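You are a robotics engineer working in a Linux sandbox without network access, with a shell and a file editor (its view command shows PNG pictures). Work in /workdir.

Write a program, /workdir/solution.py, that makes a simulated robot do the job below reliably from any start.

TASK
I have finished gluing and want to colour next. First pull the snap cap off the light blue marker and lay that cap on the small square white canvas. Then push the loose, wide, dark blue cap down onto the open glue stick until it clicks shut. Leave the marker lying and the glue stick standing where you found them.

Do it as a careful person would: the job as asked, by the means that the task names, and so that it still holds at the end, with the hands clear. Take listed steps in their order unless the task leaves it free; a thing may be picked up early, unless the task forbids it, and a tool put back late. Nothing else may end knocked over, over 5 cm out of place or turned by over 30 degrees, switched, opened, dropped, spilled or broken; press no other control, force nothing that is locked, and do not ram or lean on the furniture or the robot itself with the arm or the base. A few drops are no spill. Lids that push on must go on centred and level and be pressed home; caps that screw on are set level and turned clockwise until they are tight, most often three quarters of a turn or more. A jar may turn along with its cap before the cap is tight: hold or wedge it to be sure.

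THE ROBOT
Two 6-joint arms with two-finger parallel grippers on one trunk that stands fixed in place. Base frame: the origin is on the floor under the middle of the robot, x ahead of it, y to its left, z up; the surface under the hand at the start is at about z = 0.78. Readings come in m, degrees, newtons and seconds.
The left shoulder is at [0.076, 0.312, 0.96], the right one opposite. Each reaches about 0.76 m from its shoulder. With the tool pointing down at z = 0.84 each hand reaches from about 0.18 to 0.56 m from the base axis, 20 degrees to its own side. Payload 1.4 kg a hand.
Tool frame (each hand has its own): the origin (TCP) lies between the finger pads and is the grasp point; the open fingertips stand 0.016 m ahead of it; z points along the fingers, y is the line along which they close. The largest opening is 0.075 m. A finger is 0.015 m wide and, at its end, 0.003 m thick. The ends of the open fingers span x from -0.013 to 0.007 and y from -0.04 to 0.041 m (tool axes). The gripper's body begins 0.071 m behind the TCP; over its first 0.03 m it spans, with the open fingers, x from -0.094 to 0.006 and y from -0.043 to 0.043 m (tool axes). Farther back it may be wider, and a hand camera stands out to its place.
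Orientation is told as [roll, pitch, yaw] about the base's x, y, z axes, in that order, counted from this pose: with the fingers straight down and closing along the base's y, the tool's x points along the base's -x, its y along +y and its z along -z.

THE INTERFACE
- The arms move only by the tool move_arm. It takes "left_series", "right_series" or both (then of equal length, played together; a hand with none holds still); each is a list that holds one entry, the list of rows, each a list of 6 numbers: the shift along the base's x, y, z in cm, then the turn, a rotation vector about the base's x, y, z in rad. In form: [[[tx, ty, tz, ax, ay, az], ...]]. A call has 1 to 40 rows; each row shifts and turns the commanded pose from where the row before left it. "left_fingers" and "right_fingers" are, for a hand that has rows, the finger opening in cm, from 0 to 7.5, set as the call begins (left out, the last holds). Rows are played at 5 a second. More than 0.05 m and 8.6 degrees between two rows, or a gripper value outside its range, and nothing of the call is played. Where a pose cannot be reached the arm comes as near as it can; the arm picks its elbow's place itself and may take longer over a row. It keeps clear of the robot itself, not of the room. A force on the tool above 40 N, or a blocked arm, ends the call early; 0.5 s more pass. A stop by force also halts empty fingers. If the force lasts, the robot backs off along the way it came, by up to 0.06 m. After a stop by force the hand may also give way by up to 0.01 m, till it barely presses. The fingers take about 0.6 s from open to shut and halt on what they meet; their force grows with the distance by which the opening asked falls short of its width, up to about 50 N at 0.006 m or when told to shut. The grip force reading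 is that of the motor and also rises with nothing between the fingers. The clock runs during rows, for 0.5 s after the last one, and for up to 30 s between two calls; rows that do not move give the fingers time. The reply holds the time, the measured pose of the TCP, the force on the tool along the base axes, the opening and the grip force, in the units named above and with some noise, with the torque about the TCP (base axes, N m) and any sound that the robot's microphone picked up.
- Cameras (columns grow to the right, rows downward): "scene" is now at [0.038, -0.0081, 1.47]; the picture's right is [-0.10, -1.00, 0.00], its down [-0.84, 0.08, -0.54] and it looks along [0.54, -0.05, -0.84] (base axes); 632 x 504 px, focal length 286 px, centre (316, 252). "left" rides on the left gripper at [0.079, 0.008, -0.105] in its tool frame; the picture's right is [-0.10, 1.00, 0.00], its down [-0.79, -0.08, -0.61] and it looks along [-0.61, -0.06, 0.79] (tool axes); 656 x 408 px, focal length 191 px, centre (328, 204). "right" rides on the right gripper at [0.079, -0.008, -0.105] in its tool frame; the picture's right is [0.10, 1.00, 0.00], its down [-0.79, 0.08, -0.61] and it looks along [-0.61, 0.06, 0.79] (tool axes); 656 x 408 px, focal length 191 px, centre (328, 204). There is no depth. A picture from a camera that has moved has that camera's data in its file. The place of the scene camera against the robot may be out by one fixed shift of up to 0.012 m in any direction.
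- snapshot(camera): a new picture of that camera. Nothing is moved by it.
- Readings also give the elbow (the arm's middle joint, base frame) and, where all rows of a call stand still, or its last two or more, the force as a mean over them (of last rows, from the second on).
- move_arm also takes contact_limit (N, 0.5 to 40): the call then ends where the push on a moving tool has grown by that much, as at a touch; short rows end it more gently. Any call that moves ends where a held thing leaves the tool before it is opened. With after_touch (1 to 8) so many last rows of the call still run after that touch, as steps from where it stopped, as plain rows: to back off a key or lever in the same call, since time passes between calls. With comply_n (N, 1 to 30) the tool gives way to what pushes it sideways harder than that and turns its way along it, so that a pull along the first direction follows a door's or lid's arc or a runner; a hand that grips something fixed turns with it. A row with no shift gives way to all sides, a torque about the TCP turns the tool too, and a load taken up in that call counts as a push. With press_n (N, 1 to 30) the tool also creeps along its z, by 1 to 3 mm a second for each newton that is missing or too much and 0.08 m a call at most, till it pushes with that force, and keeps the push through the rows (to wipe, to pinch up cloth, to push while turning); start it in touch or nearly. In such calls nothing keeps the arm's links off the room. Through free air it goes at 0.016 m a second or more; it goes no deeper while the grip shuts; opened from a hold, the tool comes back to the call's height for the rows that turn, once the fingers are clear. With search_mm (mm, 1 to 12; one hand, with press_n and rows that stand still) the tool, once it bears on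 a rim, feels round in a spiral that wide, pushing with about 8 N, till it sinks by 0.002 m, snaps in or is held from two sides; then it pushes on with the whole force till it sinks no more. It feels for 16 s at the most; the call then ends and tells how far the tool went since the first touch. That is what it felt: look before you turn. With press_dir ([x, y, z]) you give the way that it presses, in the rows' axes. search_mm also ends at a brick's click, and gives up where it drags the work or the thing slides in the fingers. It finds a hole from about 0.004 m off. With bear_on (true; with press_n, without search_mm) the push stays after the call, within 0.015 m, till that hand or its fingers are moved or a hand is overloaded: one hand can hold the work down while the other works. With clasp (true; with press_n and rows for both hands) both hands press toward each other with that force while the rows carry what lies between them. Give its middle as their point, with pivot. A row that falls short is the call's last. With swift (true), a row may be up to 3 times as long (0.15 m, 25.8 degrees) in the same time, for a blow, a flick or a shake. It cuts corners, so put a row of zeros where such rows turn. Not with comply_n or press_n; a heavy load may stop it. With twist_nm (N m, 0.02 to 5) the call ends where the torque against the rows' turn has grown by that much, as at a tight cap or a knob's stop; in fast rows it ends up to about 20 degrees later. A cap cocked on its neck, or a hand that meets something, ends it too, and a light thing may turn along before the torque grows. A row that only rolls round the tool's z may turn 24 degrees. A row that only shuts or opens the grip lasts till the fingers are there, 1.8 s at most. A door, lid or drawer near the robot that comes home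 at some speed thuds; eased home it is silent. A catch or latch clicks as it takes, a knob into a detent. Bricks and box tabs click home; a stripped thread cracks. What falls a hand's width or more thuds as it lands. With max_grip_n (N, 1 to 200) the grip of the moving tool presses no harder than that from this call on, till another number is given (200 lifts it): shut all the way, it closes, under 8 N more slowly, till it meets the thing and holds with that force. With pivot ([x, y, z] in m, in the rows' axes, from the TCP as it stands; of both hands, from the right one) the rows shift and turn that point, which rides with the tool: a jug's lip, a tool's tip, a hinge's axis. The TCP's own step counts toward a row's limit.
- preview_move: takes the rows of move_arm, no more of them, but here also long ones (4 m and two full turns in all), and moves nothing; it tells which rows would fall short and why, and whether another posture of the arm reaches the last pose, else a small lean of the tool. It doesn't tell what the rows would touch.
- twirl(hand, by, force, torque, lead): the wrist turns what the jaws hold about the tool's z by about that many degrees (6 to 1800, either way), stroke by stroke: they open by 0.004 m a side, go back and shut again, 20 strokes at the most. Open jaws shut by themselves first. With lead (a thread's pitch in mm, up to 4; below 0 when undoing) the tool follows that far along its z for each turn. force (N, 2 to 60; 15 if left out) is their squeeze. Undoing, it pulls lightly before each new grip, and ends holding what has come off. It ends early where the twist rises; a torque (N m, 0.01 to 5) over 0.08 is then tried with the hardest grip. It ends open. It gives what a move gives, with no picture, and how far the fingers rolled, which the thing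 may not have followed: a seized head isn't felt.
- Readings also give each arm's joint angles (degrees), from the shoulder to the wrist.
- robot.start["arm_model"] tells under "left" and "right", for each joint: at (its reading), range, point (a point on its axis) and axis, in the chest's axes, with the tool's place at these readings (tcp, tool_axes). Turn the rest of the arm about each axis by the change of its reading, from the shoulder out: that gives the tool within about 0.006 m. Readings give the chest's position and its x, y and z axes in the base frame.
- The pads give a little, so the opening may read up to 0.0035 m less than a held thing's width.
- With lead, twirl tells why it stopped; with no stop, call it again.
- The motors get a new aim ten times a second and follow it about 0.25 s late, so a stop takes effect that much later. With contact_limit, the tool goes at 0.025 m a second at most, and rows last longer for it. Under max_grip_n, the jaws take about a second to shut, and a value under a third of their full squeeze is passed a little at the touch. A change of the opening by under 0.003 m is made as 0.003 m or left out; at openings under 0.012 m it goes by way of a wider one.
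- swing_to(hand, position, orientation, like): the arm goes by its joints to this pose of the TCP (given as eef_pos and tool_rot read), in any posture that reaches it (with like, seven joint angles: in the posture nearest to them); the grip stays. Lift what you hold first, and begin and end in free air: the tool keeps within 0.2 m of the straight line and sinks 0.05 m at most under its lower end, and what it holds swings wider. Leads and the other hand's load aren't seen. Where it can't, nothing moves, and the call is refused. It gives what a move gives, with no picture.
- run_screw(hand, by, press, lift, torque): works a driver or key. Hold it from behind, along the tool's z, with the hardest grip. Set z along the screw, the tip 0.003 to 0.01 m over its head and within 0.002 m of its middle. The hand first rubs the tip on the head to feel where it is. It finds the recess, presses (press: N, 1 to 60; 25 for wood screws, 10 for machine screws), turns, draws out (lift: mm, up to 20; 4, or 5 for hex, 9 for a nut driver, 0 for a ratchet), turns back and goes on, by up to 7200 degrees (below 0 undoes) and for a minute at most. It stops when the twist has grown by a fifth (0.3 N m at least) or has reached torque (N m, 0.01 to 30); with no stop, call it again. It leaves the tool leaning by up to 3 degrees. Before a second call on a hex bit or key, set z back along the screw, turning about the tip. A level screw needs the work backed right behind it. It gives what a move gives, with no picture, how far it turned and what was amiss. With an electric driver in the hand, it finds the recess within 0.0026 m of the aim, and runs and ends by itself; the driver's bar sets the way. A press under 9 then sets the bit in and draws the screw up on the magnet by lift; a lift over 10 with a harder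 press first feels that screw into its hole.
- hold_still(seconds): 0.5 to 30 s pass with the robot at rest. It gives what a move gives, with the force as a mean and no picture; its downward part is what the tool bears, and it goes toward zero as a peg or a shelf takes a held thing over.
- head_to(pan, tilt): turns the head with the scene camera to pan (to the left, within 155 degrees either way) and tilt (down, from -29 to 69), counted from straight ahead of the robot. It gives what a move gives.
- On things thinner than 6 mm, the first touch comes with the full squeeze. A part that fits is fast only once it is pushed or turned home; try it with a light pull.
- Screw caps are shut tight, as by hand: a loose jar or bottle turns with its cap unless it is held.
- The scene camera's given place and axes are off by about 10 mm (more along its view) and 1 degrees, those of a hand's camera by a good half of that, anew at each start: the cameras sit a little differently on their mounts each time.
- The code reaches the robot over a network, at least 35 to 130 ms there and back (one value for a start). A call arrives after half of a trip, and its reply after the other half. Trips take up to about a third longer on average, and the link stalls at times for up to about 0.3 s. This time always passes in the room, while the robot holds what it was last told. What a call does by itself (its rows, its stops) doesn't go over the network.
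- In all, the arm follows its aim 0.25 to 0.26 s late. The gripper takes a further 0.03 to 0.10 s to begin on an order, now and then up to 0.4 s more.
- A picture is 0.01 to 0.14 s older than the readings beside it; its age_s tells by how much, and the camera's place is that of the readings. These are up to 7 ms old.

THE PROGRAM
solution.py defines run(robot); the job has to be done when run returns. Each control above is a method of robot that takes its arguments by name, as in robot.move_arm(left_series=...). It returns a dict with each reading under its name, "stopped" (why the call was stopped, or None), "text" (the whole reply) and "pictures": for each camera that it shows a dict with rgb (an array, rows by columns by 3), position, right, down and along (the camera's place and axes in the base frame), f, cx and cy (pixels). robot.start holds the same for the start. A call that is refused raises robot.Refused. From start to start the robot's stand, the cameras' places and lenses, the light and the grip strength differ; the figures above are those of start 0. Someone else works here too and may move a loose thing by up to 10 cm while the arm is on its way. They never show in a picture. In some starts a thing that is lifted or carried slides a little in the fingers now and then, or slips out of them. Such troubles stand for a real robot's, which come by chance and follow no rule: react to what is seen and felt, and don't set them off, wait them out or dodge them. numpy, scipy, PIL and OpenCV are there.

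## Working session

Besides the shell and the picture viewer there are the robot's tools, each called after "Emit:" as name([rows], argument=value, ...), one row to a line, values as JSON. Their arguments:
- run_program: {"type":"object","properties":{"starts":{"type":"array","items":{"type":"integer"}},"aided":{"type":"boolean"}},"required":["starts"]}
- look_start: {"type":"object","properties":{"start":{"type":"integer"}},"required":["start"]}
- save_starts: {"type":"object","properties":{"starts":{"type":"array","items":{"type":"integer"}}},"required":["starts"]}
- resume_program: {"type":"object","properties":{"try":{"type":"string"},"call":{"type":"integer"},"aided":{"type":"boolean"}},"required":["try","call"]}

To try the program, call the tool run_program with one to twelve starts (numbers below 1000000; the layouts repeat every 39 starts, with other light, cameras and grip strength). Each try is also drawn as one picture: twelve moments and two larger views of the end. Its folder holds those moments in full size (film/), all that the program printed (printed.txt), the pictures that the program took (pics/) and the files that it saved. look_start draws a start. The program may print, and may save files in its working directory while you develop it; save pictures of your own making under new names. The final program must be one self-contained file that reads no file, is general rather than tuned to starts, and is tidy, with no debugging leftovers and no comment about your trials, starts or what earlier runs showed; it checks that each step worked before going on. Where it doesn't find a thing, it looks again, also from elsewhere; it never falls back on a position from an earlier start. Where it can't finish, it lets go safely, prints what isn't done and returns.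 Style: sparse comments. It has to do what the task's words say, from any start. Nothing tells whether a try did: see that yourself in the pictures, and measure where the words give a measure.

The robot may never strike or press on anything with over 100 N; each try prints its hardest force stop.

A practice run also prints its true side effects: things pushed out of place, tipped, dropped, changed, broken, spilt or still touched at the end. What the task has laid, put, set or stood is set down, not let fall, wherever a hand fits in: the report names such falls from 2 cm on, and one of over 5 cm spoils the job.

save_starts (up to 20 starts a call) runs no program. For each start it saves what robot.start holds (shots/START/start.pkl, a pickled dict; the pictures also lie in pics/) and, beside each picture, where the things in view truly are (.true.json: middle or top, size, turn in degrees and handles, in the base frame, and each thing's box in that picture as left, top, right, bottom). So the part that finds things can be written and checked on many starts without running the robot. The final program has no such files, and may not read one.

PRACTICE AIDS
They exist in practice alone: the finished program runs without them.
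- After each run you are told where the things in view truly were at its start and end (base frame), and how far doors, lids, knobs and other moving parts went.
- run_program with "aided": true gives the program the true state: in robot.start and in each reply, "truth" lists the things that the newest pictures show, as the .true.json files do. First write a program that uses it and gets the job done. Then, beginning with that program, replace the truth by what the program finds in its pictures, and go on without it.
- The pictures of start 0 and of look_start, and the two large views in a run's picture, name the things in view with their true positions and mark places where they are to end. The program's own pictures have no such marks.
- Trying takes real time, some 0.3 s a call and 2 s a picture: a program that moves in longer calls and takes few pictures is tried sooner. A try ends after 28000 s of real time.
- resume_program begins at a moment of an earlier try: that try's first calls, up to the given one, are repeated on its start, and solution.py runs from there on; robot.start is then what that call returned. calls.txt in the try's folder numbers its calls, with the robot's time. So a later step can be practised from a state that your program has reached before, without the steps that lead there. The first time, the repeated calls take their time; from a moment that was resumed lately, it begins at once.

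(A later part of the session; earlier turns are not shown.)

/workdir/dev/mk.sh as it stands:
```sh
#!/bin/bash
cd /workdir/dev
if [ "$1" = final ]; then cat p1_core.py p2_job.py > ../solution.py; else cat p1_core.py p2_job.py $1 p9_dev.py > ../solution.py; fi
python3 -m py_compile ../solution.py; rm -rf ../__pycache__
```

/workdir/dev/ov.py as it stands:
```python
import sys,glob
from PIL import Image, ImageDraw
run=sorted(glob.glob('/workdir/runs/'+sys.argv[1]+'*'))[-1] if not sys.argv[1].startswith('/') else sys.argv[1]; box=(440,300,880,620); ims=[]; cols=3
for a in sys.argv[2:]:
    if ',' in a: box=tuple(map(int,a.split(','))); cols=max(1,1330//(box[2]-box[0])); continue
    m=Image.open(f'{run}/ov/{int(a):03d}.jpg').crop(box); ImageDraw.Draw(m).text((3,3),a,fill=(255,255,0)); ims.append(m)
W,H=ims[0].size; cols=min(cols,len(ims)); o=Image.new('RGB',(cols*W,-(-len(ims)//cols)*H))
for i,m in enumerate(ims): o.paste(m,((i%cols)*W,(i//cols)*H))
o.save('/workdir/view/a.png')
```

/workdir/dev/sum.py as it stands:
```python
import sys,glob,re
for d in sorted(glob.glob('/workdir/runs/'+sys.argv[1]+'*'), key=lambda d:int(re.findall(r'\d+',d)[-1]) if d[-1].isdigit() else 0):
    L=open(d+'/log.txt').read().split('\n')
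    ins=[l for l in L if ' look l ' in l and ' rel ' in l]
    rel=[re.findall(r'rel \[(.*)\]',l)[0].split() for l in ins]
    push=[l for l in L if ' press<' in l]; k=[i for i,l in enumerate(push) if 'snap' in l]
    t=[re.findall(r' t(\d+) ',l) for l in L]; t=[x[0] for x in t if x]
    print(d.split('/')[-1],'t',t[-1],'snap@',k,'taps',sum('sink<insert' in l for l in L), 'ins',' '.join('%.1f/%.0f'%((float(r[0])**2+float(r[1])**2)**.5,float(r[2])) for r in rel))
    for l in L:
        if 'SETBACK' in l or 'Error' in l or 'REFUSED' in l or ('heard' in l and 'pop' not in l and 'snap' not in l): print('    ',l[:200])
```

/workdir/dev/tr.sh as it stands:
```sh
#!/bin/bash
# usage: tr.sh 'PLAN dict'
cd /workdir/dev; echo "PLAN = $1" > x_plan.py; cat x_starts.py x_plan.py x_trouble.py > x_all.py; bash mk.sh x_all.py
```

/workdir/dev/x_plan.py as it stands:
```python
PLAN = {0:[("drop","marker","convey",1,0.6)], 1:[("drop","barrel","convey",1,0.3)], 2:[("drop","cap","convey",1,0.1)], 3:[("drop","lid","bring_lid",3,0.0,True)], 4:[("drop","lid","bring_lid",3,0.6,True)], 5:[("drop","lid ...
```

```bash
cd /workdir
bash dev/tr.sh '{0:[("move","marker","uncap<approach",3,40,70,25,"left")],1:[("move","marker","uncap<approach",1,80,0,0,"left")],2:[("move","lid","close_stick<approach",1,-70,-60)],3:[("move","lid","close_stick<approach",4,30,-80)],4:[("move","stick","bring_lid",1,-60,70,0,"left")],5:[("move","stick","close_stick<approach",1,60,-40)],6:[("move","canvas","uncap<approach",1,-40,-80)],7:[("move","canvas","uncap<convey",1,-30,-70)],8:[("slide","marker","uncap<convey",1,5,3,8)],9:[("slide","lid","bring_lid",2,3,3,8)],10:[("slide","cap","lay_cap<convey",1,4,3,10),("slide","barrel","return_barrel<convey",1,5,2,-8)],11:[("slide","lid","insert",3,2,2,5)]}'
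```

```text
(no output)
```

Emit:
run_program(starts=[0,1,2,3,4,5,6,7,8,9,10,11])

```text
start 0: the program ran to its end; ended at 259 s after 155 calls; force stops 0; side effects: marker sky was pushed out of place; picture: runs/015_start0/film.png
truly, at the start (base frame, m): marker middle [0.466, 0.25, 0.787], turned -90.0 degrees; glue stick middle [0.46, -0.02, 0.823], turned -90.0 degrees; glue stick cap middle [0.47, -0.1, 0.793], turned -90.0 degrees; small canvas middle [0.34, 0.12, 0.788], turned -90.0 degrees; ink bottle cap middle [0.568, 0.021, 0.829], turned -140.0 degrees; ink bottle middle [0.568, 0.021, 0.806], turned -140.0 degrees; marker cap middle [0.526, 0.25, 0.787], turned -90.0 degrees; burnisher middle [0.618, 0.555, 0.783], turned -3.0 degrees
truly, at the end (base frame, m): marker middle [0.509, 0.32, 0.788], turned -64.0 degrees; glue stick middle [0.459, -0.021, 0.823], turned -89.0 degrees; marker cap middle [0.34, 0.126, 0.803], turned 179.0 degrees; small canvas middle [0.34, 0.12, 0.788], turned -90.0 degrees; glue stick cap middle [0.459, -0.021, 0.863], turned -81.0 degrees
truly, parts that move: press platen slides from 0 (shut) to 41 (open) mm: 0 at the start, 0 to 0 on the way, 0 at the end; screw handle turns from 0 (shut) to 360 (open) degrees: 0 at the start, 0 to 0 on the way, 0 at the end
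Done.

start 1: the program ran to its end; ended at 260 s after 148 calls; force stops 0; side effects: marker sky was pushed out of place; picture: runs/015_start1/film.png
truly, at the start (base frame, m): marker middle [0.566, 0.2, 0.787], turned -90.0 degrees; glue stick middle [0.56, -0.07, 0.823], turned -90.0 degrees; small canvas middle [0.44, 0.07, 0.788], turned -90.0 degrees; glue stick cap middle [0.57, -0.15, 0.793], turned -90.0 degrees
truly, at the end (base frame, m): marker middle [0.658, 0.196, 0.788], turned -93.0 degrees; glue stick middle [0.559, -0.071, 0.823], turned -90.0 degrees; marker cap middle [0.439, 0.072, 0.803], turned -180.0 degrees; small canvas middle [0.441, 0.07, 0.788], turned -90.0 degrees; glue stick cap middle [0.559, -0.071, 0.863], turned -79.0 degrees
truly, parts that move: press platen slides from 0 (shut) to 41 (open) mm: 0 at the start, 0 to 0 on the way, 0 at the end; screw handle turns from 0 (shut) to 360 (open) degrees: 0 at the start, 0 to 0 on the way, 0 at the end
Done.

start 2: the program ran to its end; ended at 234 s after 144 calls; force stops 0; side effects: none; picture: runs/015_start2/film.png
truly, at the start (base frame, m): marker middle [0.466, 0.2, 0.787], turned -90.0 degrees; glue stick middle [0.46, -0.07, 0.823], turned -90.0 degrees; glue stick cap middle [0.47, -0.15, 0.793], turned -90.0 degrees; small canvas middle [0.34, 0.07, 0.788], turned -90.0 degrees; ink bottle cap middle [0.568, -0.029, 0.829], turned -140.0 degrees; ink bottle middle [0.568, -0.029, 0.806], turned -140.0 degrees; burnisher middle [0.618, 0.505, 0.783], turned -3.0 degrees; marker cap middle [0.526, 0.2, 0.787], turned -90.0 degrees; marker middle [0.663, -0.021, 0.787], turned -73.0 degrees
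truly, at the end (base frame, m): marker middle [0.468, 0.198, 0.787], turned -90.0 degrees; glue stick middle [0.46, -0.07, 0.823], turned -90.0 degrees; marker cap middle [0.341, 0.071, 0.803], turned 179.0 degrees; small canvas middle [0.341, 0.071, 0.788], turned -90.0 degrees; glue stick cap middle [0.46, -0.07, 0.863], turned -78.0 degrees
truly, parts that move: press platen slides from 0 (shut) to 41 (open) mm: 0 at the start, 0 to 0 on the way, 0 at the end; screw handle turns from 0 (shut) to 360 (open) degrees: 0 at the start, 0 to 0 on the way, 0 at the end
Setback: the lid isn't where it was
Done.

start 3: the program ran to its end; ended at 259 s after 139 calls; force stops 0; side effects: none; picture: runs/015_start3/film.png
truly, at the start (base frame, m): marker middle [0.516, 0.2, 0.787], turned -90.0 degrees; glue stick middle [0.51, -0.07, 0.823], turned -90.0 degrees; small canvas middle [0.39, 0.07, 0.788], turned -90.0 degrees; glue stick cap middle [0.52, -0.15, 0.793], turned -90.0 degrees; ink bottle cap middle [0.618, -0.028, 0.829], turned -140.0 degrees; ink bottle middle [0.618, -0.028, 0.806], turned -140.0 degrees
truly, at the end (base frame, m): marker middle [0.518, 0.195, 0.787], turned -92.0 degrees; glue stick middle [0.509, -0.07, 0.823], turned -90.0 degrees; marker cap middle [0.392, 0.072, 0.803], turned 179.0 degrees; small canvas middle [0.39, 0.07, 0.788], turned -90.0 degrees; glue stick cap middle [0.509, -0.07, 0.863], turned -71.0 degrees
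truly, parts that move: press platen slides from 0 (shut) to 41 (open) mm: 0 at the start, 0 to 0 on the way, 0 at the end; screw handle turns from 0 (shut) to 360 (open) degrees: 0 at the start, 0 to 0 on the way, 0 at the end
Done.

start 4: the program ran to its end; ended at 205 s after 123 calls; force stops 0; side effects: none; picture: runs/015_start4/film.png
truly, at the start (base frame, m): marker middle [0.466, 0.25, 0.787], turned -90.0 degrees; glue stick middle [0.46, -0.02, 0.823], turned -90.0 degrees; glue stick cap middle [0.47, -0.1, 0.793], turned -90.0 degrees; small canvas middle [0.34, 0.12, 0.788], turned -90.0 degrees; ink bottle cap middle [0.568, 0.021, 0.829], turned -140.0 degrees; ink bottle middle [0.568, 0.021, 0.806], turned -140.0 degrees; marker cap middle [0.526, 0.25, 0.787], turned -90.0 degrees; burnisher middle [0.618, 0.555, 0.783], turned -3.0 degrees
truly, at the end (base frame, m): marker middle [0.468, 0.243, 0.787], turned -92.0 degrees; glue stick middle [0.46, -0.02, 0.823], turned -90.0 degrees; marker cap middle [0.339, 0.12, 0.803], turned 178.0 degrees; small canvas middle [0.34, 0.12, 0.788], turned -90.0 degrees; glue stick cap middle [0.46, -0.02, 0.863], turned -81.0 degrees
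truly, parts that move: press platen slides from 0 (shut) to 41 (open) mm: 0 at the start, 0 to 0 on the way, 0 at the end; screw handle turns from 0 (shut) to 360 (open) degrees: 0 at the start, 0 to 0 on the way, 0 at the end
Setback: the fingers missed the stick
Done.

start 5: the program ran to its end; ended at 245 s after 137 calls; force stops 0; side effects: none; picture: runs/015_start5/film.png
truly, at the start (base frame, m): marker middle [0.566, 0.2, 0.787], turned -90.0 degrees; glue stick middle [0.56, -0.07, 0.823], turned -90.0 degrees; small canvas middle [0.44, 0.07, 0.788], turned -90.0 degrees; glue stick cap middle [0.57, -0.15, 0.793], turned -90.0 degrees; ink bottle cap middle [0.668, -0.029, 0.829], turned -140.0 degrees; ink bottle middle [0.668, -0.029, 0.806], turned -140.0 degrees
truly, at the end (base frame, m): marker middle [0.571, 0.194, 0.788], turned -91.0 degrees; glue stick middle [0.616, -0.106, 0.823], turned -89.0 degrees; marker cap middle [0.441, 0.069, 0.803], turned 179.0 degrees; small canvas middle [0.44, 0.071, 0.788], turned -90.0 degrees
truly, parts that move: press platen slides from 0 (shut) to 41 (open) mm: 0 at the start, 0 to 0 on the way, 0 at the end; screw handle turns from 0 (shut) to 360 (open) degrees: 0 at the start, 0 to 0 on the way, 0 at the end
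Done.

start 6: the program ran to its end; ended at 242 s after 120 calls; force stops 0; side effects: canvas was pushed out of place; picture: runs/015_start6/film.png
truly, at the start (base frame, m): marker middle [0.466, 0.2, 0.787], turned -90.0 degrees; glue stick middle [0.46, -0.07, 0.823], turned -90.0 degrees; glue stick cap middle [0.47, -0.15, 0.793], turned -90.0 degrees; small canvas middle [0.34, 0.07, 0.788], turned -90.0 degrees; ink bottle cap middle [0.568, -0.029, 0.829], turned -140.0 degrees; ink bottle middle [0.568, -0.029, 0.806], turned -140.0 degrees; burnisher middle [0.618, 0.505, 0.783], turned -3.0 degrees; marker cap middle [0.526, 0.2, 0.787], turned -90.0 degrees
truly, at the end (base frame, m): marker middle [0.468, 0.198, 0.787], turned -91.0 degrees; glue stick middle [0.459, -0.071, 0.823], turned -90.0 degrees; marker cap middle [0.343, 0.07, 0.803], turned 179.0 degrees; glue stick cap middle [0.459, -0.071, 0.863], turned -80.0 degrees; small canvas middle [0.312, 0.014, 0.788], turned -88.0 degrees
truly, parts that move: press platen slides from 0 (shut) to 41 (open) mm: 0 at the start, 0 to 0 on the way, 0 at the end; screw handle turns from 0 (shut) to 360 (open) degrees: 0 at the start, 0 to 0 on the way, 0 at the end
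Done.

start 7: the program ran to its end; ended at 220 s after 122 calls; force stops 0; side effects: canvas was pushed out of place; picture: runs/015_start7/film.png
truly, at the start (base frame, m): marker middle [0.516, 0.2, 0.787], turned -90.0 degrees; glue stick middle [0.51, -0.07, 0.823], turned -90.0 degrees; glue stick cap middle [0.52, -0.15, 0.793], turned -90.0 degrees; small canvas middle [0.39, 0.07, 0.788], turned -90.0 degrees; ink bottle cap middle [0.618, -0.029, 0.829], turned -140.0 degrees; ink bottle middle [0.618, -0.029, 0.806], turned -140.0 degrees
truly, at the end (base frame, m): marker middle [0.508, 0.18, 0.787], turned -92.0 degrees; glue stick middle [0.51, -0.07, 0.823], turned -90.0 degrees; marker cap middle [0.375, 0.051, 0.803], turned 178.0 degrees; glue stick cap middle [0.51, -0.07, 0.863], turned -81.0 degrees; small canvas middle [0.372, 0.021, 0.788], turned -90.0 degrees
truly, parts that move: press platen slides from 0 (shut) to 41 (open) mm: 0 at the start, 0 to 0 on the way, 0 at the end; screw handle turns from 0 (shut) to 360 (open) degrees: 0 at the start, 0 to 0 on the way, 0 at the end
Done.

start 8: the program ran to its end; ended at 259 s after 168 calls; force stops 0; side effects: none; picture: runs/015_start8/film.png
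truly, at the start (base frame, m): marker middle [0.466, 0.25, 0.787], turned -90.0 degrees; glue stick middle [0.46, -0.02, 0.823], turned -90.0 degrees; glue stick cap middle [0.47, -0.1, 0.793], turned -90.0 degrees; small canvas middle [0.34, 0.12, 0.788], turned -90.0 degrees; ink bottle cap middle [0.568, 0.022, 0.829], turned -140.0 degrees; ink bottle middle [0.568, 0.022, 0.806], turned -140.0 degrees; marker cap middle [0.526, 0.25, 0.787], turned -90.0 degrees; burnisher middle [0.618, 0.555, 0.783], turned -3.0 degrees
truly, at the end (base frame, m): marker middle [0.468, 0.247, 0.787], turned -91.0 degrees; glue stick middle [0.46, -0.02, 0.823], turned -90.0 degrees; marker cap middle [0.339, 0.118, 0.803], turned -180.0 degrees; small canvas middle [0.34, 0.12, 0.788], turned -90.0 degrees; glue stick cap middle [0.46, -0.02, 0.863], turned -81.0 degrees
truly, parts that move: press platen slides from 0 (shut) to 41 (open) mm: 0 at the start, 0 to 0 on the way, 0 at the end; screw handle turns from 0 (shut) to 360 (open) degrees: 0 at the start, 0 to 0 on the way, 0 at the end
Done.

start 9: the program ran to its end; ended at 252 s after 169 calls; force stops 0; side effects: none; picture: runs/015_start9/film.png
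truly, at the start (base frame, m): marker middle [0.566, 0.2, 0.787], turned -90.0 degrees; glue stick middle [0.56, -0.07, 0.823], turned -90.0 degrees; small canvas middle [0.44, 0.07, 0.788], turned -90.0 degrees; glue stick cap middle [0.57, -0.15, 0.793], turned -90.0 degrees; ink bottle cap middle [0.668, -0.029, 0.829], turned -140.0 degrees
truly, at the end (base frame, m): marker middle [0.568, 0.198, 0.787], turned -91.0 degrees; glue stick middle [0.558, -0.07, 0.823], turned -90.0 degrees; marker cap middle [0.441, 0.073, 0.803], turned 179.0 degrees; small canvas middle [0.44, 0.07, 0.788], turned -90.0 degrees; glue stick cap middle [0.558, -0.07, 0.863], turned -82.0 degrees
truly, parts that move: press platen slides from 0 (shut) to 41 (open) mm: 0 at the start, 0 to 0 on the way, 0 at the end; screw handle turns from 0 (shut) to 360 (open) degrees: 0 at the start, 0 to 0 on the way, 0 at the end
Done.

start 10: the program ran to its end; ended at 202 s after 114 calls; force stops 0; side effects: none; picture: runs/015_start10/film.png
truly, at the start (base frame, m): marker middle [0.466, 0.2, 0.787], turned -90.0 degrees; glue stick middle [0.46, -0.07, 0.823], turned -90.0 degrees; small canvas middle [0.34, 0.07, 0.788], turned -90.0 degrees; glue stick cap middle [0.47, -0.15, 0.793], turned -90.0 degrees; ink bottle cap middle [0.568, -0.029, 0.829], turned -140.0 degrees; ink bottle middle [0.568, -0.029, 0.806], turned -140.0 degrees; burnisher middle [0.618, 0.505, 0.783], turned -3.0 degrees; marker cap middle [0.526, 0.2, 0.787], turned -90.0 degrees
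truly, at the end (base frame, m): marker middle [0.476, 0.197, 0.788], turned -90.0 degrees; glue stick middle [0.458, -0.071, 0.823], turned -90.0 degrees; marker cap middle [0.339, 0.07, 0.803], turned 180.0 degrees; small canvas middle [0.34, 0.07, 0.788], turned -90.0 degrees; glue stick cap middle [0.458, -0.071, 0.863], turned -80.0 degrees
truly, parts that move: press platen slides from 0 (shut) to 41 (open) mm: 0 at the start, 0 to 0 on the way, 0 at the end; screw handle turns from 0 (shut) to 360 (open) degrees: 0 at the start, 0 to 0 on the way, 0 at the end
Done.

start 11: the program ran to its end; ended at 187 s after 110 calls; force stops 0; side effects: none; picture: runs/015_start11/film.png
truly, at the start (base frame, m): marker middle [0.516, 0.2, 0.787], turned -90.0 degrees; glue stick middle [0.51, -0.07, 0.823], turned -90.0 degrees; small canvas middle [0.39, 0.07, 0.788], turned -90.0 degrees; glue stick cap middle [0.52, -0.15, 0.793], turned -90.0 degrees; ink bottle cap middle [0.618, -0.029, 0.829], turned -140.0 degrees; ink bottle middle [0.618, -0.029, 0.806], turned -140.0 degrees
truly, at the end (base frame, m): marker middle [0.518, 0.196, 0.787], turned -92.0 degrees; glue stick middle [0.51, -0.07, 0.823], turned -90.0 degrees; marker cap middle [0.391, 0.073, 0.803], turned 179.0 degrees; small canvas middle [0.391, 0.07, 0.788], turned -90.0 degrees; glue stick cap middle [0.51, -0.07, 0.863], turned -81.0 degrees
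truly, parts that move: press platen slides from 0 (shut) to 41 (open) mm: 0 at the start, 0 to 0 on the way, 0 at the end; screw handle turns from 0 (shut) to 360 (open) degrees: 0 at the start, 0 to 0 on the way, 0 at the end
Done.
```

```bash
cd /workdir; python3 dev/sum.py 015; awk '/MOVED/{f=1} f' runs/015_start6/log.txt | cut -c1-220 | head -60
```

```text
015_start0 t 259 snap@ [4] taps 9 ins 1.5/104 0.8/90 0.7/83 1.6/83 2.6/71 1.5/70
015_start1 t 260 snap@ [5] taps 5 ins 3.3/105 1.5/91 1.0/83 0.6/71 0.8/71
015_start2 t 234 snap@ [5] taps 9 ins 2.2/105 1.1/87 1.2/83 0.6/81 0.9/73 1.6/70
        !! SETBACK the lid isn't where it was
015_start3 t 259 snap@ [5] taps 5 ins 3.4/106 0.7/88 2.1/82 1.1/71 2.9/70
015_start4 t 205 snap@ [4] taps 5 ins 2.2/104 1.2/91 1.6/81 0.5/73 1.1/70
        !! SETBACK the fingers missed the stick
015_start5 t 245 snap@ [] taps 5 ins 3.4/102 2.5/95 0.9/81 1.9/70 3.6/70
015_start6 t 242 snap@ [4] taps 5 ins 3.1/106 0.6/91 1.4/83 0.6/72 1.4/70
015_start7 t 220 snap@ [5] taps 5 ins 0.9/104 1.2/89 1.7/83 0.2/72 1.0/70
015_start8 t 259 snap@ [5] taps 31 ins 1.4/104 1.4/90 0.7/81 0.4/84 0.4/81 0.6/81 1.5/82 1.5/80 1.4/80 0.5/85 1.5/78 1.1/72 1.4/70
015_start9 t 252 snap@ [4] taps 26 ins 1.9/103 1.3/92 2.3/85 1.8/89 0.7/85 1.1/87 0.7/96 1.0/91 0.9/84 1.0/82 0.9/80 0.8/86 0.7/72 4.3/69
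015_start10 t 202 snap@ [5] taps 5 ins 1.3/105 1.6/91 0.8/83 1.0/72 2.6/70
015_start11 t 186 snap@ [4] taps 5 ins 2.0/104 1.2/89 1.0/84 0.2/72 2.3/70
   ** MOVED canvas
24 t61 ev_move<rise<travel<approach<c l tcp [352.8  58.8 914.6] lag [2 0 1] Fz2 w75.1 
25 t62 rise<travel<approach<clasp<tak l tcp [352.6  58.6 915.3] lag [ 1  1 -6] Fz-1 w75.1  miss [-0.9 -2.2  0.3] 1.2
26 t64 travel<approach<clasp<take<unc l tcp [415.8 201.6 917.4] lag [ 0 -2 -2] Fz0 w46.1  miss [ 0.7 -1.8  2.4] 0.3
27 t66 travel<approach<clasp<take<unc l tcp [415.7 203.5 883.2] lag [ 2 -2  5] Fz2 w46.1  miss [ 0.7  0.2 -0.0] 0.3
28 look l lid,marker,stick dtool [-0.8 -2.1 -1.1] 1.2 marker[465.6 204.5 787.2] stick[457.2 -65.5 822.8] lid[ 467.7 -145.8  792.2]
29 t70 approach<clasp<take<uncap l tcp [409.4 203.8 828.0] lag [ 3 -2  4] Fz2 w46.1  miss [ 1.0 -0.1 -0.4] 0.4
30 look l lid,marker,stick dtool [-0.2 -0.4  0.4] 0.3
31 t72 approach<clasp<take<uncap l tcp [408.3 204.2 806.6] lag [ 3 -2  5] Fz2 w46.1  miss [0.1 0.2 0.3] 0.2
32 look l lid,marker,stick dtool [-0.1 -0.2  0.0] 0.1
33 t75 approach<clasp<take<uncap l tcp [407.6 203.9 798.2] lag [ 3 -1  4] Fz2 w46.1  miss [-0.5  0.1 -0.2] 0.2
34 look l lid,marker,stick dtool [-0.2 -0.1  0.3] 0.1
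35 t78 grip<clasp<take<uncap l tcp [407.3 204.3 798.3] lag [ 3 -1  4] Fz2 w13.5 
36 t80 rise<lift<uncap l tcp [406.7 204.2 829.8] lag [-4  1 -7] Fz-3 w13.5  miss [-0.5 -0.1 -0.2] 0.1
37 look l lid,marker,stick dtool [-0.0 -0.0 -0.1] 0.2 marker@l[464.2 205.3 818.6]
38 t88 convey<uncap l tcp [339.7 187.5 831.7] lag [-1  1  0] Fz1 w13.5  miss [-0.4 -1.7 -0.3] 0.5
39 look l lid,marker,stick dtool [1.5 0.3 0.8] 0.2 marker@l[341.1 130.9 821.7]
40 t95 travel<approach<clasp<uncap r tcp [342.3  61.6 917.5] lag [ 0 -5  2] Fz-1 w46.1  miss [ 1.5 -4.8 -0.1] 0.9
41 look r marker dtool [1.2 0.4 0.2] 0.2 marker@l[341.4 130.9 821.8]
42 t99 approach<clasp<uncap r tcp [340.6  65.7 862.9] lag [ 2 -1  6] Fz1 w46.1  miss [-0.4 -0.6  0.0] 0.3
43 look r marker dtool [ 0.6  0.0 -0.1] 0.1 marker@l[341.2 131.6 821.6]
44 t102 approach<clasp<uncap r tcp [339.9  66.4 837.9] lag [ 3 -1  4] Fz0 w46.1  miss [-1.0 -0.7 -2.8] 0.3
45 look r marker dtool [ 0.1  0.4 -0.3] 0.1 marker@l[341.4 131.0 821.7]
46 t104 approach<clasp<uncap r tcp [340.0  65.9 831.9] lag [0 1 5] Fz2 w46.1  miss [-0.9 -0.5 -0.9] 0.3
47 look r marker dtool [-0.1  0.2 -0.2] 0.0 marker@l[341.4 130.6 821.7]
48 t107 grip<clasp<uncap r tcp [339.7  66.3 831.3] lag [0 1 5] Fz3 w13.7 
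49 t110 pull<uncap l tcp [343.3 192.7 837.1] lag [  2 -22   5] Fz-1 w13.5 
49 t110 pull<uncap r tcp [341.2  64.1 833.6] lag [ 2 27  8] Fz-1 w13.7 
50 t111 pull<uncap l tcp [342.3 222.0 833.6] lag [ 1 -4  1] Fz0 w13.5  heard: pop
50 t111 pull<uncap r tcp [338.5  28.3 822.6] lag [ 0  3 -5] Fz-2 w13.9  heard: pop
51 look r  dtool [0.0 0.0 0.0] 0.0 barrel@l[341.0 180.9 823.3] cap@r[338.4  36.5 811.8]
52 t114 convey<lay<lay_cap r tcp [343.2  64.4 830.3] lag [ 0 -3  1] Fz0 w13.9  miss [ 2.5 -1.9 -0.5] 0.3
53 look r barrel dtool [0.3 0.1 0.6] 0.1 barrel@l[341.6 181.3 820.4] cap@r[343.5  72.8 820.1]
54 t117 lay<lay_cap r tcp [340.3  67.3 822.5] lag [3 1 6] Fz1 w13.9  miss [-0.3  1.1  0.7] 0.2
55 look r  dtool [0.0 0.0 0.0] 0.0 barrel@l[341.5 181.4 820.4] cap@r[340.3  75.6 811.7]
56 t119 lay<lay_cap r tcp [340.2  66.1 813.6] lag [1 1 6] Fz2 w13.9  miss [-0.5 -0.2  0.7] 0.4
57 t121 relax<release<lay<lay_cap r tcp [339.9  66.0 813.7] lag [-1 -2 -4] Fz-2 w13.9 
58 t122 grip<release<lay<lay_cap r tcp [339.9  66.7 814.3] lag [-1 -1 -3] Fz-2 w23.9 
59 t125 rise<lay<lay_cap r tcp [340.3  68.0 875.9] lag [-2 -2 -8] Fz-1 w23.9  miss [0.4 1.3 1.6] 0.3
60 look r barrel,cap dtool [ 0.5  1.2 -0.1] 0.2 barrel@l[341.1 182.7 819.9] cap[339.4  73.6 804.8]
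61 t127 rise<park<lay_cap r tcp [341.4  68.7 913.9] lag [ -1  -2 -10] Fz-4 w23.9  miss [ 0.6 -0.5 -1.1] 0.1
62 t133 park<lay_cap r tcp [ 231.8 -333.0  987.9] lag [ 0  1 -2] Fz-2 w75.1 
63 t139 convey<lay<return_barrel l tcp [407.0 207.2 833.1] lag [-2  0  1] Fz-0 w13.3  miss [0.0 2.7 0.5] 0.4
64 look l barrel,cap,lid,stick dtool [-0.2 -1.6  0.2] 0.3 barrel@l[448.7 207.1 822.3] cap[339.4  74.4 802.6]
65 t143 lay<return_barrel l tcp [404.3 204.9 805.2] lag [1 0 4] Fz2 w13.3  miss [-1.7  1.4 -0.3] 0.4
66 look l barrel,cap,lid,stick dtool [ 0.1 -0.0  0.5] 0.1 barrel@l[446.2 205.7 795.3]
67 t146 lay<return_barrel l tcp [409.5 202.9 802.1] lag [ 4 -1  9] Fz5 w13.3  miss [ 3.1 -0.4  5.7] 1.0
68 t147 relax<release<lay<return_barre l tcp [409.1 202.9 802.7] lag [-1  0 -2] Fz-2 w13.3 
69 t149 grip<release<lay<return_barrel l tcp [408.8 203.1 802.6] lag [-2  0 -2] Fz-2 w24.5 
70 t152 rise<lay<return_barrel l tcp [409.7 202.6 863.6] lag [-2  1 -6] Fz-3 w24.5  miss [ 1.0 -0.5  1.0] 0.2
71 look l barrel,cap,lid,stick dtool [ 1.5 -0.4 -0.2] 0.2 stick[458.2 -65.1 822.8] lid[ 468.8 -145.3  792.2] barrel[449.0 202.5 788.6]
72 t154 rise<park<return_barrel l tcp [411.4 201.8 916.3] lag [-1  1 -6] Fz-2 w24.5  miss [ 0.1 -0.4  1.3] 0.1
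73 t158 park<return_barrel l tcp [224.1 360.7 987.0] lag [-2 -1 -2] Fz-1 w74.7 
74 t161 travel<approach<clasp<take<clo r tcp [ 464.6 -152.1  914.3] lag [-2 -4  0] Fz1 w48.1  miss [ 1.2 -4.9 -0.7] 0.5
75 t162 travel<approach<clasp<take<clo r tcp [ 463.5 -146.1  891.7] lag [ 1 -1  5] Fz3 w48.1  miss [0.1 1.1 0.6] 0.2
76 look r barrel,cap,lid,stick dtool [-2.2  2.1  1.3] 0.1
77 t166 approach<clasp<take<close_stic r tcp [ 462.0 -144.3  835.1] lag [1 1 3] Fz2 w48.1  miss [-1.2  2.4 -1.0] 0.1
78 look r lid,stick dtool [-0.3 -0.5  0.8] 0.1
79 t170 approach<clasp<take<close_stic r tcp [ 463.5 -146.1  815.7] lag [1 2 5] Fz2 w48.1  miss [0.3 0.6 1.6] 0.1
80 look r lid,stick dtool [-0.1  0.1 -0.1] 0.1
```

```bash
cd /workdir; awk '/MOVED/{f=1} f' runs/015_start7/log.txt | cut -c1-220 | grep -v 'steer' | head -42
```

```text
   ** MOVED canvas
34 t72 convey<uncap l tcp [393.5 183.9 831.1] lag [-1  2  1] Fz0 w13.7  miss [-0.4 -1.6 -0.4] 0.4
35 look l canvas,lid,marker,stick dtool [12.9 13.2 -1.2] 0.8 marker@l[406.7 141.7 820.5] stick[529.3 -54.3 822.9] lid[ 540.7 -134.3  792.2]
36 t73 convey<uncap l tcp [394.2 185.3 830.5] lag [ 0  0 -3] Fz-1 w13.7  miss [ 0.6  1.8 -0.3] 0.6
37 look l canvas,lid,marker,stick dtool [ 1.1  2.0 -0.3] 0.2 marker@l[395.9 131.4 820.6] stick[530.3 -51.9 822.9] lid[ 542.0 -131.8  792.2]
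38 t78 travel<approach<clasp<uncap r tcp [398.1  63.7 918.3] lag [ 0 -3  3] Fz-0 w46.0  miss [ 1.7 -3.2  1.4] 0.5
39 look r marker dtool [ 0.9  1.1 -0.7] 0.2 marker@l[395.7 131.9 820.8]
40 t82 approach<clasp<uncap r tcp [395.1  67.8 862.6] lag [1 1 8] Fz2 w46.0  miss [-1.0  0.4  0.7] 0.2
41 look r marker dtool [ 0.6  0.3 -0.3] 0.1 marker@l[395.6 131.8 820.8]
42 t85 approach<clasp<uncap r tcp [394.9  66.9 839.6] lag [1 1 8] Fz2 w46.0  miss [-1.1 -0.4 -0.4] 0.2
43 look r marker dtool [ 0.0 -0.4  0.8] 0.0 marker@l[395.5 132.0 820.9]
44 t87 approach<clasp<uncap r tcp [394.6  66.9 831.0] lag [0 1 7] Fz2 w46.0  miss [-1.2 -0.6 -0.9] 0.3
45 t88 settle<approach<clasp<uncap r tcp [394.3  65.7 829.0] lag [-3 -1  2] Fz0 w46.0  miss [-1.5 -1.8 -2.8] 0.5
46 t90 settle<approach<clasp<uncap r tcp [395.0  67.3 830.4] lag [-2 -2  1] Fz-0 w46.0  miss [-0.9 -0.2 -1.5] 0.2
47 look r marker dtool [ 0.9  0.6 -0.8] 0.1 marker@l[395.2 131.9 820.9]
48 t93 grip<clasp<uncap r tcp [396.5  67.5 829.8] lag [-2 -2  1] Fz-0 w13.7 
49 t96 pull<uncap l tcp [397.6 192.1 835.1] lag [  3 -22   2] Fz-1 w13.7 
49 t96 pull<uncap r tcp [398.5  67.8 834.4] lag [ 1 25  6] Fz-2 w14.1 
50 t97 pull<uncap l tcp [395.1 223.6 831.2] lag [ 2 -3 -2] Fz0 w13.7  heard: pop
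50 t97 pull<uncap r tcp [397.0  33.3 826.5] lag [ 0  3 -3] Fz-1 w14.1  heard: pop
51 look r  dtool [0.0 0.0 0.0] 0.0 barrel@l[394.6 183.1 820.7] cap@r[396.9  41.6 815.7]
52 t99 convey<lay<lay_cap r tcp [397.0  60.8 831.4] lag [-1 -1  3] Fz-0 w14.1  miss [ 3.0 -1.7  0.7] 0.5
53 look r canvas dtool [0.0 0.2 1.6] 0.4 canvas[392.1  40.4 780.0] barrel@l[394.3 183.4 820.7] cap@r[397.0  69.5 822.4]
54 t102 lay<lay_cap r tcp [393.8  62.1 822.1] lag [1 1 8] Fz2 w14.1  miss [-0.2 -0.4  0.3] 0.3
55 look r canvas dtool [0.2 0.0 0.2] 0.2 barrel@l[394.2 183.4 820.8] cap@r[393.9  70.5 811.6]
56 t104 lay<lay_cap r tcp [393.7  61.8 814.0] lag [1 1 9] Fz2 w14.1  miss [-0.2 -0.7  1.2] 0.3
57 t106 relax<release<lay<lay_cap r tcp [393.9  61.8 814.4] lag [-1 -2 -2] Fz-2 w13.7 
58 t107 grip<release<lay<lay_cap r tcp [394.4  61.4 814.4] lag [-1 -1 -2] Fz-2 w23.9 
59 t110 rise<lay<lay_cap r tcp [394.3  61.9 873.9] lag [ -3  -2 -10] Fz-2 w23.9  miss [-0.1  0.5 -0.5] 0.3
60 look r barrel,cap dtool [-0.5  0.6 -0.1] 0.0 barrel@l[395.6 183.8 820.3] cap[394.3  67.9 805.6]
61 t112 rise<park<lay_cap r tcp [392.9  62.7 915.6] lag [-3 -2 -9] Fz-2 w23.9  miss [-1.0  0.1  0.6] 0.1
62 t117 park<lay_cap r tcp [ 251.0 -325.9  992.4] lag [-2  1 -1] Fz-3 w74.9 
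63 t124 convey<lay<return_barrel l tcp [465.6 202.8 831.1] lag [-1  1  1] Fz0 w13.7  miss [0.1 2.6 0.2] 0.4
64 look l barrel,cap,lid,stick dtool [ 0.4 -1.1  0.6] 0.1 barrel@l[506.6 203.2 821.4] cap[393.7  68.9 803.3]
65 t127 lay<return_barrel l tcp [465.9 199.7 805.4] lag [3 1 5] Fz2 w13.7  miss [ 0.6 -0.3  0.6] 0.3
66 look l barrel,lid,stick dtool [-0.5  0.0  0.2] 0.2 barrel@l[506.1 200.6 795.7]
67 t130 lay<return_barrel l tcp [470.1 198.3 800.4] lag [ 8 -1  9] Fz4 w13.7  miss [ 4.7 -1.5  4.5] 1.2
68 t132 relax<release<lay<return_barre l tcp [470.8 198.2 800.8] lag [ 0  0 -3] Fz-2 w13.7 
69 t133 grip<release<lay<return_barrel l tcp [470.3 198.5 800.5] lag [-1  1 -3] Fz-1 w24.3 
70 t136 rise<lay<return_barrel l tcp [470.8 198.2 858.7] lag [-2  2 -8] Fz-2 w24.3  miss [ 0.6 -0.3 -1.7] 0.0
71 look l barrel,cap,lid,stick dtool [ 0.5 -0.4  0.1] 0.1 barrel[508.8 198.2 787.4]
72 t138 rise<park<return_barrel l tcp [472.1 197.4 914.8] lag [ 0  1 -8] Fz-3 w24.3  miss [ 0.7 -0.4 -0.2] 0.0
```

```bash
cd /workdir; for d in runs/012_start* runs/015_start{0,1,2,3,4,5,8,9,10,11}; do echo -n "$(basename $d) "; awk '/lift<uncap/{f=1} /close_stic/{f=0} f&&/ look /{printf "%s%s ", $3, ($4 ~ /canvas/ ? "C" : "-")}' $d/log.txt; echo; done; python3 dev/ov.py 015_start6 0,0,1312,816 39 41 ; python3 - <<'E'
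from PIL import Image
import glob
ims=[Image.open(f'/workdir/runs/015_start6/ov/{n:03d}.jpg').resize((656,408)) for n in (37,39,41,43,53,60)]
o=Image.new('RGB',(1312,1224))
for i,m in enumerate(ims): o.paste(m,((i%2)*656,(i//2)*408))
o.save('/workdir/view/a.png')
E
```

```text
012_start100 lC lC rC rC rC rC rC rC rC rC l- l- l- rC 
012_start101 lC lC rC rC rC rC rC rC rC rC lC lC lC rC 
012_start102 l- lC rC rC rC rC rC rC rC rC l- l- l- rC 
012_start103 l- lC rC rC rC rC rC rC rC rC l- l- lC rC 
012_start104 l- lC rC rC rC rC rC rC rC rC l- l- l- rC 
012_start105 lC lC rC rC rC rC rC rC rC rC l- l- l- rC 
012_start106 l- lC rC rC rC rC rC rC rC rC l- l- l- rC 
012_start107 lC lC rC rC rC rC rC rC rC rC l- l- l- rC 
012_start108 lC lC rC rC rC rC rC rC rC rC l- lC lC rC 
012_start109 l- lC rC rC rC rC rC rC rC rC l- l- l- rC 
012_start110 l- lC rC rC rC rC rC rC rC rC l- l- l- rC 
012_start111 lC lC rC rC rC rC rC rC rC rC lC lC lC rC 
015_start0 l- lC rC rC rC rC rC rC rC rC l- l- l- rC 
015_start1 l- lC rC rC rC rC rC rC rC rC l- l- l- rC 
015_start2 lC lC rC rC rC rC rC rC rC rC lC lC lC 
015_start3 l- lC rC rC rC rC rC rC rC rC l- l- l- rC 
015_start4 lC lC rC rC rC rC rC rC rC rC lC lC lC rC 
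015_start5 l- lC rC rC rC rC rC rC rC rC l- l- lC 
015_start8 lC lC rC rC rC rC rC rC rC rC lC lC lC rC 
015_start9 lC lC rC rC rC rC rC rC rC rC lC lC lC rC 
015_start10 l- lC rC rC rC rC rC rC rC rC l- l- l- rC 
015_start11 lC lC rC rC rC rC rC rC rC rC l- l- l- rC 
```

View /workdir/view/a.png

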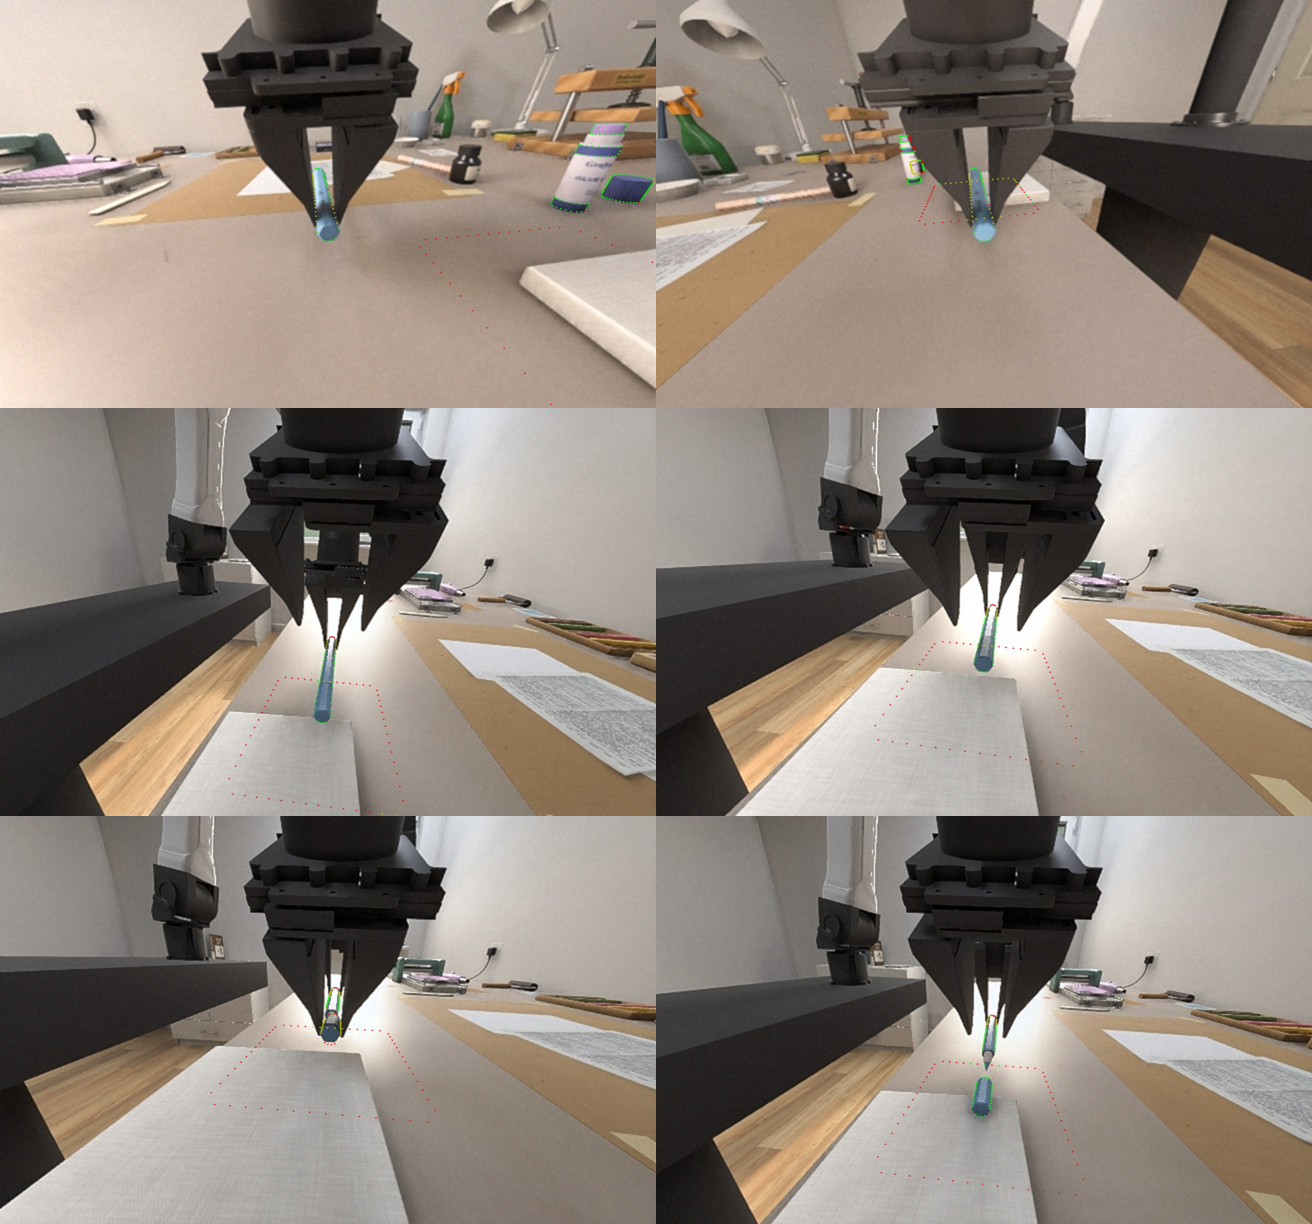

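```bash
cd /workdir; awk '/bring_lid/{f=1} f' runs/015_start8/log.txt | sed -e 's/<close_stick//; s/lid,stick//; s/barrel,//; s/cap,//; s/canvas,//' | grep -v 'look r' | cut -c1-170 | sed -e 's/dtool.*rel/rel/' | head -75
```

```text
73 t133 rise<lift<bring_lid<close_stic r tcp [ 473.3 -100.3  822.6] lag [-2 -2 -7] Fz-2 w25.8  miss [1.4 1.2 2.6] 0.4
75 t136 rise<bring_lid r tcp [ 474.0 -101.2  906.5] lag [-2 -2 -8] Fz-1 w25.8  miss [ 0.4 -0.5  1.0] 0.1
76 t138 bring_lid r tcp [464.1 -24.5 909.1] lag [ 1 -3  3] Fz-2 w25.8  miss [ 1.0 -1.9 -0.1] 0.3
78 t143 travel l tcp [422.4  87.2 916.0] lag [-2  2  1] Fz-2 w74.5  miss [2.7 1.9 1.0] 0.5
79 t144 travel l tcp [420.7  85.1 896.5] lag [2 0 6] Fz2 w74.5  miss [ 1.0 -0.1  1.4] 0.4
81 look l  rel [ -0.3  -1.4 104.1]
82 t147 hover<insert r tcp [462.4 -22.7 896.2] lag [-1 -2 -5] Fz0 w25.8  miss [-1.0  0.3  0.9] 0.3
84 look l  rel [-1.1  0.8 90.2]
85 t150 sink<insert r tcp [463.5 -23.8 892.5] lag [-1 -2 -5] Fz0 w25.8  miss [ 0.6 -0.4  1.2] 0.4
86 t152 sink<insert r tcp [463.2 -22.6 886.3] lag [ 2 -2  4] Fz0 w25.8  miss [ 0.3  0.8 -1.9] 0.1
88 look l  rel [ 0.1  0.7 81.0]
89 t154 hover<insert r tcp [462.2 -23.0 886.6] lag [ 0 -2  1] Fz-2 w25.8  miss [-0.6  0.3 -0.1] 0.2
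90 t155 sink<insert r tcp [464.0 -22.7 884.6] lag [-2 -1  3] Fz0 w25.8  miss [1.1 0.5 0.8] 0.1
91 t157 sink<insert r tcp [465.7 -22.0 882.7] lag [2 2 8] Fz3 w25.8  miss [2.8 1.3 3.0] 0.8
92 t159 hover<sink<insert r tcp [463.4 -22.9 888.9] lag [-1 -2 -8] Fz-0 w25.8  miss [0.6 0.4 1.1] 0.2
94 look l  rel [ 0.1  0.4 83.7]
95 t162 hover<insert r tcp [463.9 -23.6 888.7] lag [ 0 -2 -5] Fz0 w25.8  miss [ 1.1 -0.3  1.3] 0.3
96 t163 hover<insert r tcp [463.9 -22.8 888.4] lag [ 1 -2 -4] Fz0 w25.8  miss [1.1 0.6 1.0] 0.3
97 t164 hover<insert r tcp [462.7 -23.3 887.3] lag [ 1 -1 -4] Fz-1 w25.8  miss [-0.2 -0.0 -0.1] 0.1
98 t166 sink<insert r tcp [462.1 -22.8 884.4] lag [ 2 -1  6] Fz2 w25.8  miss [-0.7  0.5  0.0] 0.2
99 t167 sink<insert r tcp [462.9 -22.2 883.3] lag [ 2  0 10] Fz2 w25.8  miss [0.1 1.1 2.9] 0.4
100 t168 sink<insert r tcp [464.7 -22.2 882.9] lag [ 2  2 12] Fz1 w25.8  miss [1.9 1.1 5.0] 0.8
101 t170 hover<sink<insert r tcp [462.9 -23.2 886.6] lag [-1  0  2] Fz1 w25.8  miss [ 0.1  0.1 -1.4] 0.3
103 look l  rel [-0.2 -0.4 81.0]
104 t172 hover<insert r tcp [462.2 -23.5 886.6] lag [ 0 -1  3] Fz1 w25.8  miss [-0.4 -0.1 -0.7] 0.3
105 t173 sink<insert r tcp [462.3 -22.9 885.3] lag [ 0 -1  4] Fz1 w25.8  miss [-0.3  0.4  1.1] 0.2
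106 t175 sink<insert r tcp [464.0 -21.4 883.5] lag [ 2  2 10] Fz4 w25.8  miss [1.3 1.9 3.2] 0.7
107 t177 hover<sink<insert r tcp [462.1 -22.9 886.2] lag [-1 -1  1] Fz-1 w25.8  miss [-0.5  0.4 -2.4] 0.2
109 look l  rel [-0.4  0.4 80.6]
110 t179 hover<insert r tcp [462.6 -22.7 886.7] lag [-1  0  1] Fz-1 w25.8  miss [-0.2  0.6 -0.3] 0.2
111 t180 sink<insert r tcp [463.3 -22.5 884.8] lag [-3 -2  3] Fz-0 w25.8  miss [0.6 0.8 0.8] 0.1
112 t182 sink<insert r tcp [465.1 -21.1 883.4] lag [3 2 9] Fz2 w25.8  miss [2.3 2.2 3.4] 0.7
113 t184 hover<sink<insert r tcp [461.7 -22.8 887.5] lag [-3 -1 -9] Fz-3 w25.8  miss [-1.0  0.5 -1.0] 0.4
115 look l  rel [-1.3 -0.7 81.5]
116 t186 hover<insert r tcp [463.2 -23.7 888.3] lag [-1 -2 -5] Fz0 w25.8  miss [ 0.3 -0.8  0.9] 0.3
117 t188 hover<insert r tcp [463.5 -24.0 887.6] lag [ 0 -2  3] Fz-1 w25.8  miss [ 0.6 -1.2  0.1] 0.3
118 t189 hover<insert r tcp [463.3 -23.0 887.7] lag [ 1 -3  3] Fz-2 w25.8  miss [ 0.3 -0.2  0.2] 0.1
119 t190 sink<insert r tcp [462.5 -22.6 884.8] lag [ 1 -2  5] Fz1 w25.8  miss [-0.5  0.2  0.3] 0.2
120 t192 sink<insert r tcp [463.8 -21.6 883.1] lag [2 0 7] Fz1 w25.8  miss [0.8 1.2 2.6] 0.5
121 t193 sink<insert r tcp [465.6 -20.1 883.6] lag [ 4  2 11] Fz2 w25.8  miss [2.6 2.8 5.6] 1.0
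122 t195 hover<sink<insert r tcp [462.2 -22.3 886.2] lag [-1 -1  1] Fz-2 w25.8  miss [-0.7  0.5 -2.5] 0.3
124 look l  rel [-1.3  0.7 80.5]
125 t197 hover<insert r tcp [462.3 -22.9 886.6] lag [-1  0  0] Fz0 w25.8  miss [-0.6  0.2 -0.8] 0.1
126 t198 sink<insert r tcp [462.8 -22.8 884.9] lag [0 0 3] Fz-0 w25.8  miss [-0.1  0.2  0.5] 0.0
127 t199 sink<insert r tcp [463.1 -22.4 884.3] lag [0 1 7] Fz1 w25.8  miss [0.2 0.6 3.8] 0.3
128 t201 hover<sink<insert r tcp [462.0 -23.6 885.6] lag [-2 -1  0] Fz-1 w25.8  miss [-0.9 -0.6 -3.7] 0.3
130 look l  rel [-1.2 -0.8 79.6]
131 t203 hover<insert r tcp [463.2 -23.9 888.3] lag [-1 -2  1] Fz-1 w25.8  miss [ 0.4 -1.1  0.5] 0.3
132 t204 hover<insert r tcp [462.9 -22.5 888.2] lag [ 1 -1  4] Fz1 w25.8  miss [0.0 0.4 0.4] 0.3
133 t206 sink<insert r tcp [463.6 -23.0 887.6] lag [ 1 -1  6] Fz2 w25.8  miss [ 0.8 -0.2  2.8] 0.1
134 t207 sink<insert r tcp [464.0 -22.5 884.8] lag [ 2 -1  7] Fz2 w25.8  miss [1.2 0.3 4.1] 0.2
135 t209 hover<sink<insert r tcp [463.2 -22.7 890.7] lag [-1 -3 -8] Fz-1 w25.8  miss [0.4 0.2 0.8] 0.2
137 look l  rel [-0.3  0.4 84.6]
138 t212 hover<insert r tcp [462.6 -22.5 890.3] lag [ 0 -2 -4] Fz0 w25.8  miss [-0.2  0.5  2.5] 0.2
139 t214 sink<insert r tcp [461.6 -23.2 884.0] lag [1 0 7] Fz0 w25.8  miss [-1.2 -0.1 -0.7] 0.2
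140 t215 sink<insert r tcp [463.6 -21.7 883.8] lag [1 0 8] Fz2 w25.8  miss [0.8 1.3 3.0] 0.5
141 t217 hover<sink<insert r tcp [461.6 -23.0 884.4] lag [-2 -1 -1] Fz-2 w25.8  miss [-1.3  0.0 -4.4] 0.3
143 look l  rel [-1.5 -0.3 78.4]
144 t219 hover<insert r tcp [462.0 -22.4 887.0] lag [-2 -1 -1] Fz-1 w25.8  miss [-0.8  0.5 -0.8] 0.3
145 t220 hover<insert r tcp [462.2 -22.6 887.8] lag [-2  0  0] Fz-2 w25.8  miss [-0.6  0.3  0.0] 0.3
146 t222 hover<insert r tcp [464.9 -21.6 889.5] lag [-3 -1  1] Fz-0 w25.8  miss [2.1 1.3 1.7] 0.5
147 t223 hover<insert r tcp [460.8 -24.9 884.9] lag [1 2 4] Fz2 w25.8  miss [-2.0 -2.0 -2.8] 0.7
148 t225 hover<insert r tcp [464.3 -21.5 889.6] lag [-2 -2  0] Fz-0 w25.8  miss [1.5 1.4 1.9] 0.4
149 t227 sink<insert r tcp [462.6 -23.1 883.2] lag [0 0 2] Fz2 w25.8  miss [-0.2 -0.2 -1.5] 0.1
150 t228 sink<insert r tcp [462.8 -22.8 882.7] lag [1 1 6] Fz1 w25.8  miss [0.0 0.1 2.0] 0.2
151 t229 sink<insert r tcp [462.1 -23.5 878.2] lag [0 1 7] Fz1 w25.8  miss [-0.7 -0.6 -0.0] 0.1
153 look l  rel [-0.8 -0.7 72.5]
154 t232 sink<press r tcp [462.1 -23.9 877.7] lag [-1 -1  4] Fz-0 w25.8  miss [-0.9 -1.0  1.0] 0.2
155 t232 press r tcp [461.7 -24.0 877.8] lag [1 0 4] Fz-0 w25.8 
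156 t234 press r tcp [461.9 -23.1 877.0] lag [ 4  3 10] Fz2 w25.8 
157 t235 press r tcp [462.0 -23.5 876.8] lag [ 9  6 18] Fz4 w25.8 
158 t237 press r tcp [462.4 -23.5 876.4] lag [14  9 26] Fz6 w25.8 
159 t238 press r tcp [462.7 -23.0 876.0] lag [20 13 33] Fz8 w25.8 
160 t240 press r tcp [462.2 -22.6 874.9] lag [27 19 43] Fz11 w25.8  heard: snap
161 t244 relax<release<leave_stick<clos r tcp [462.5 -22.5 876.2] lag [-1  0 -2] Fz-1 w25.8 
```

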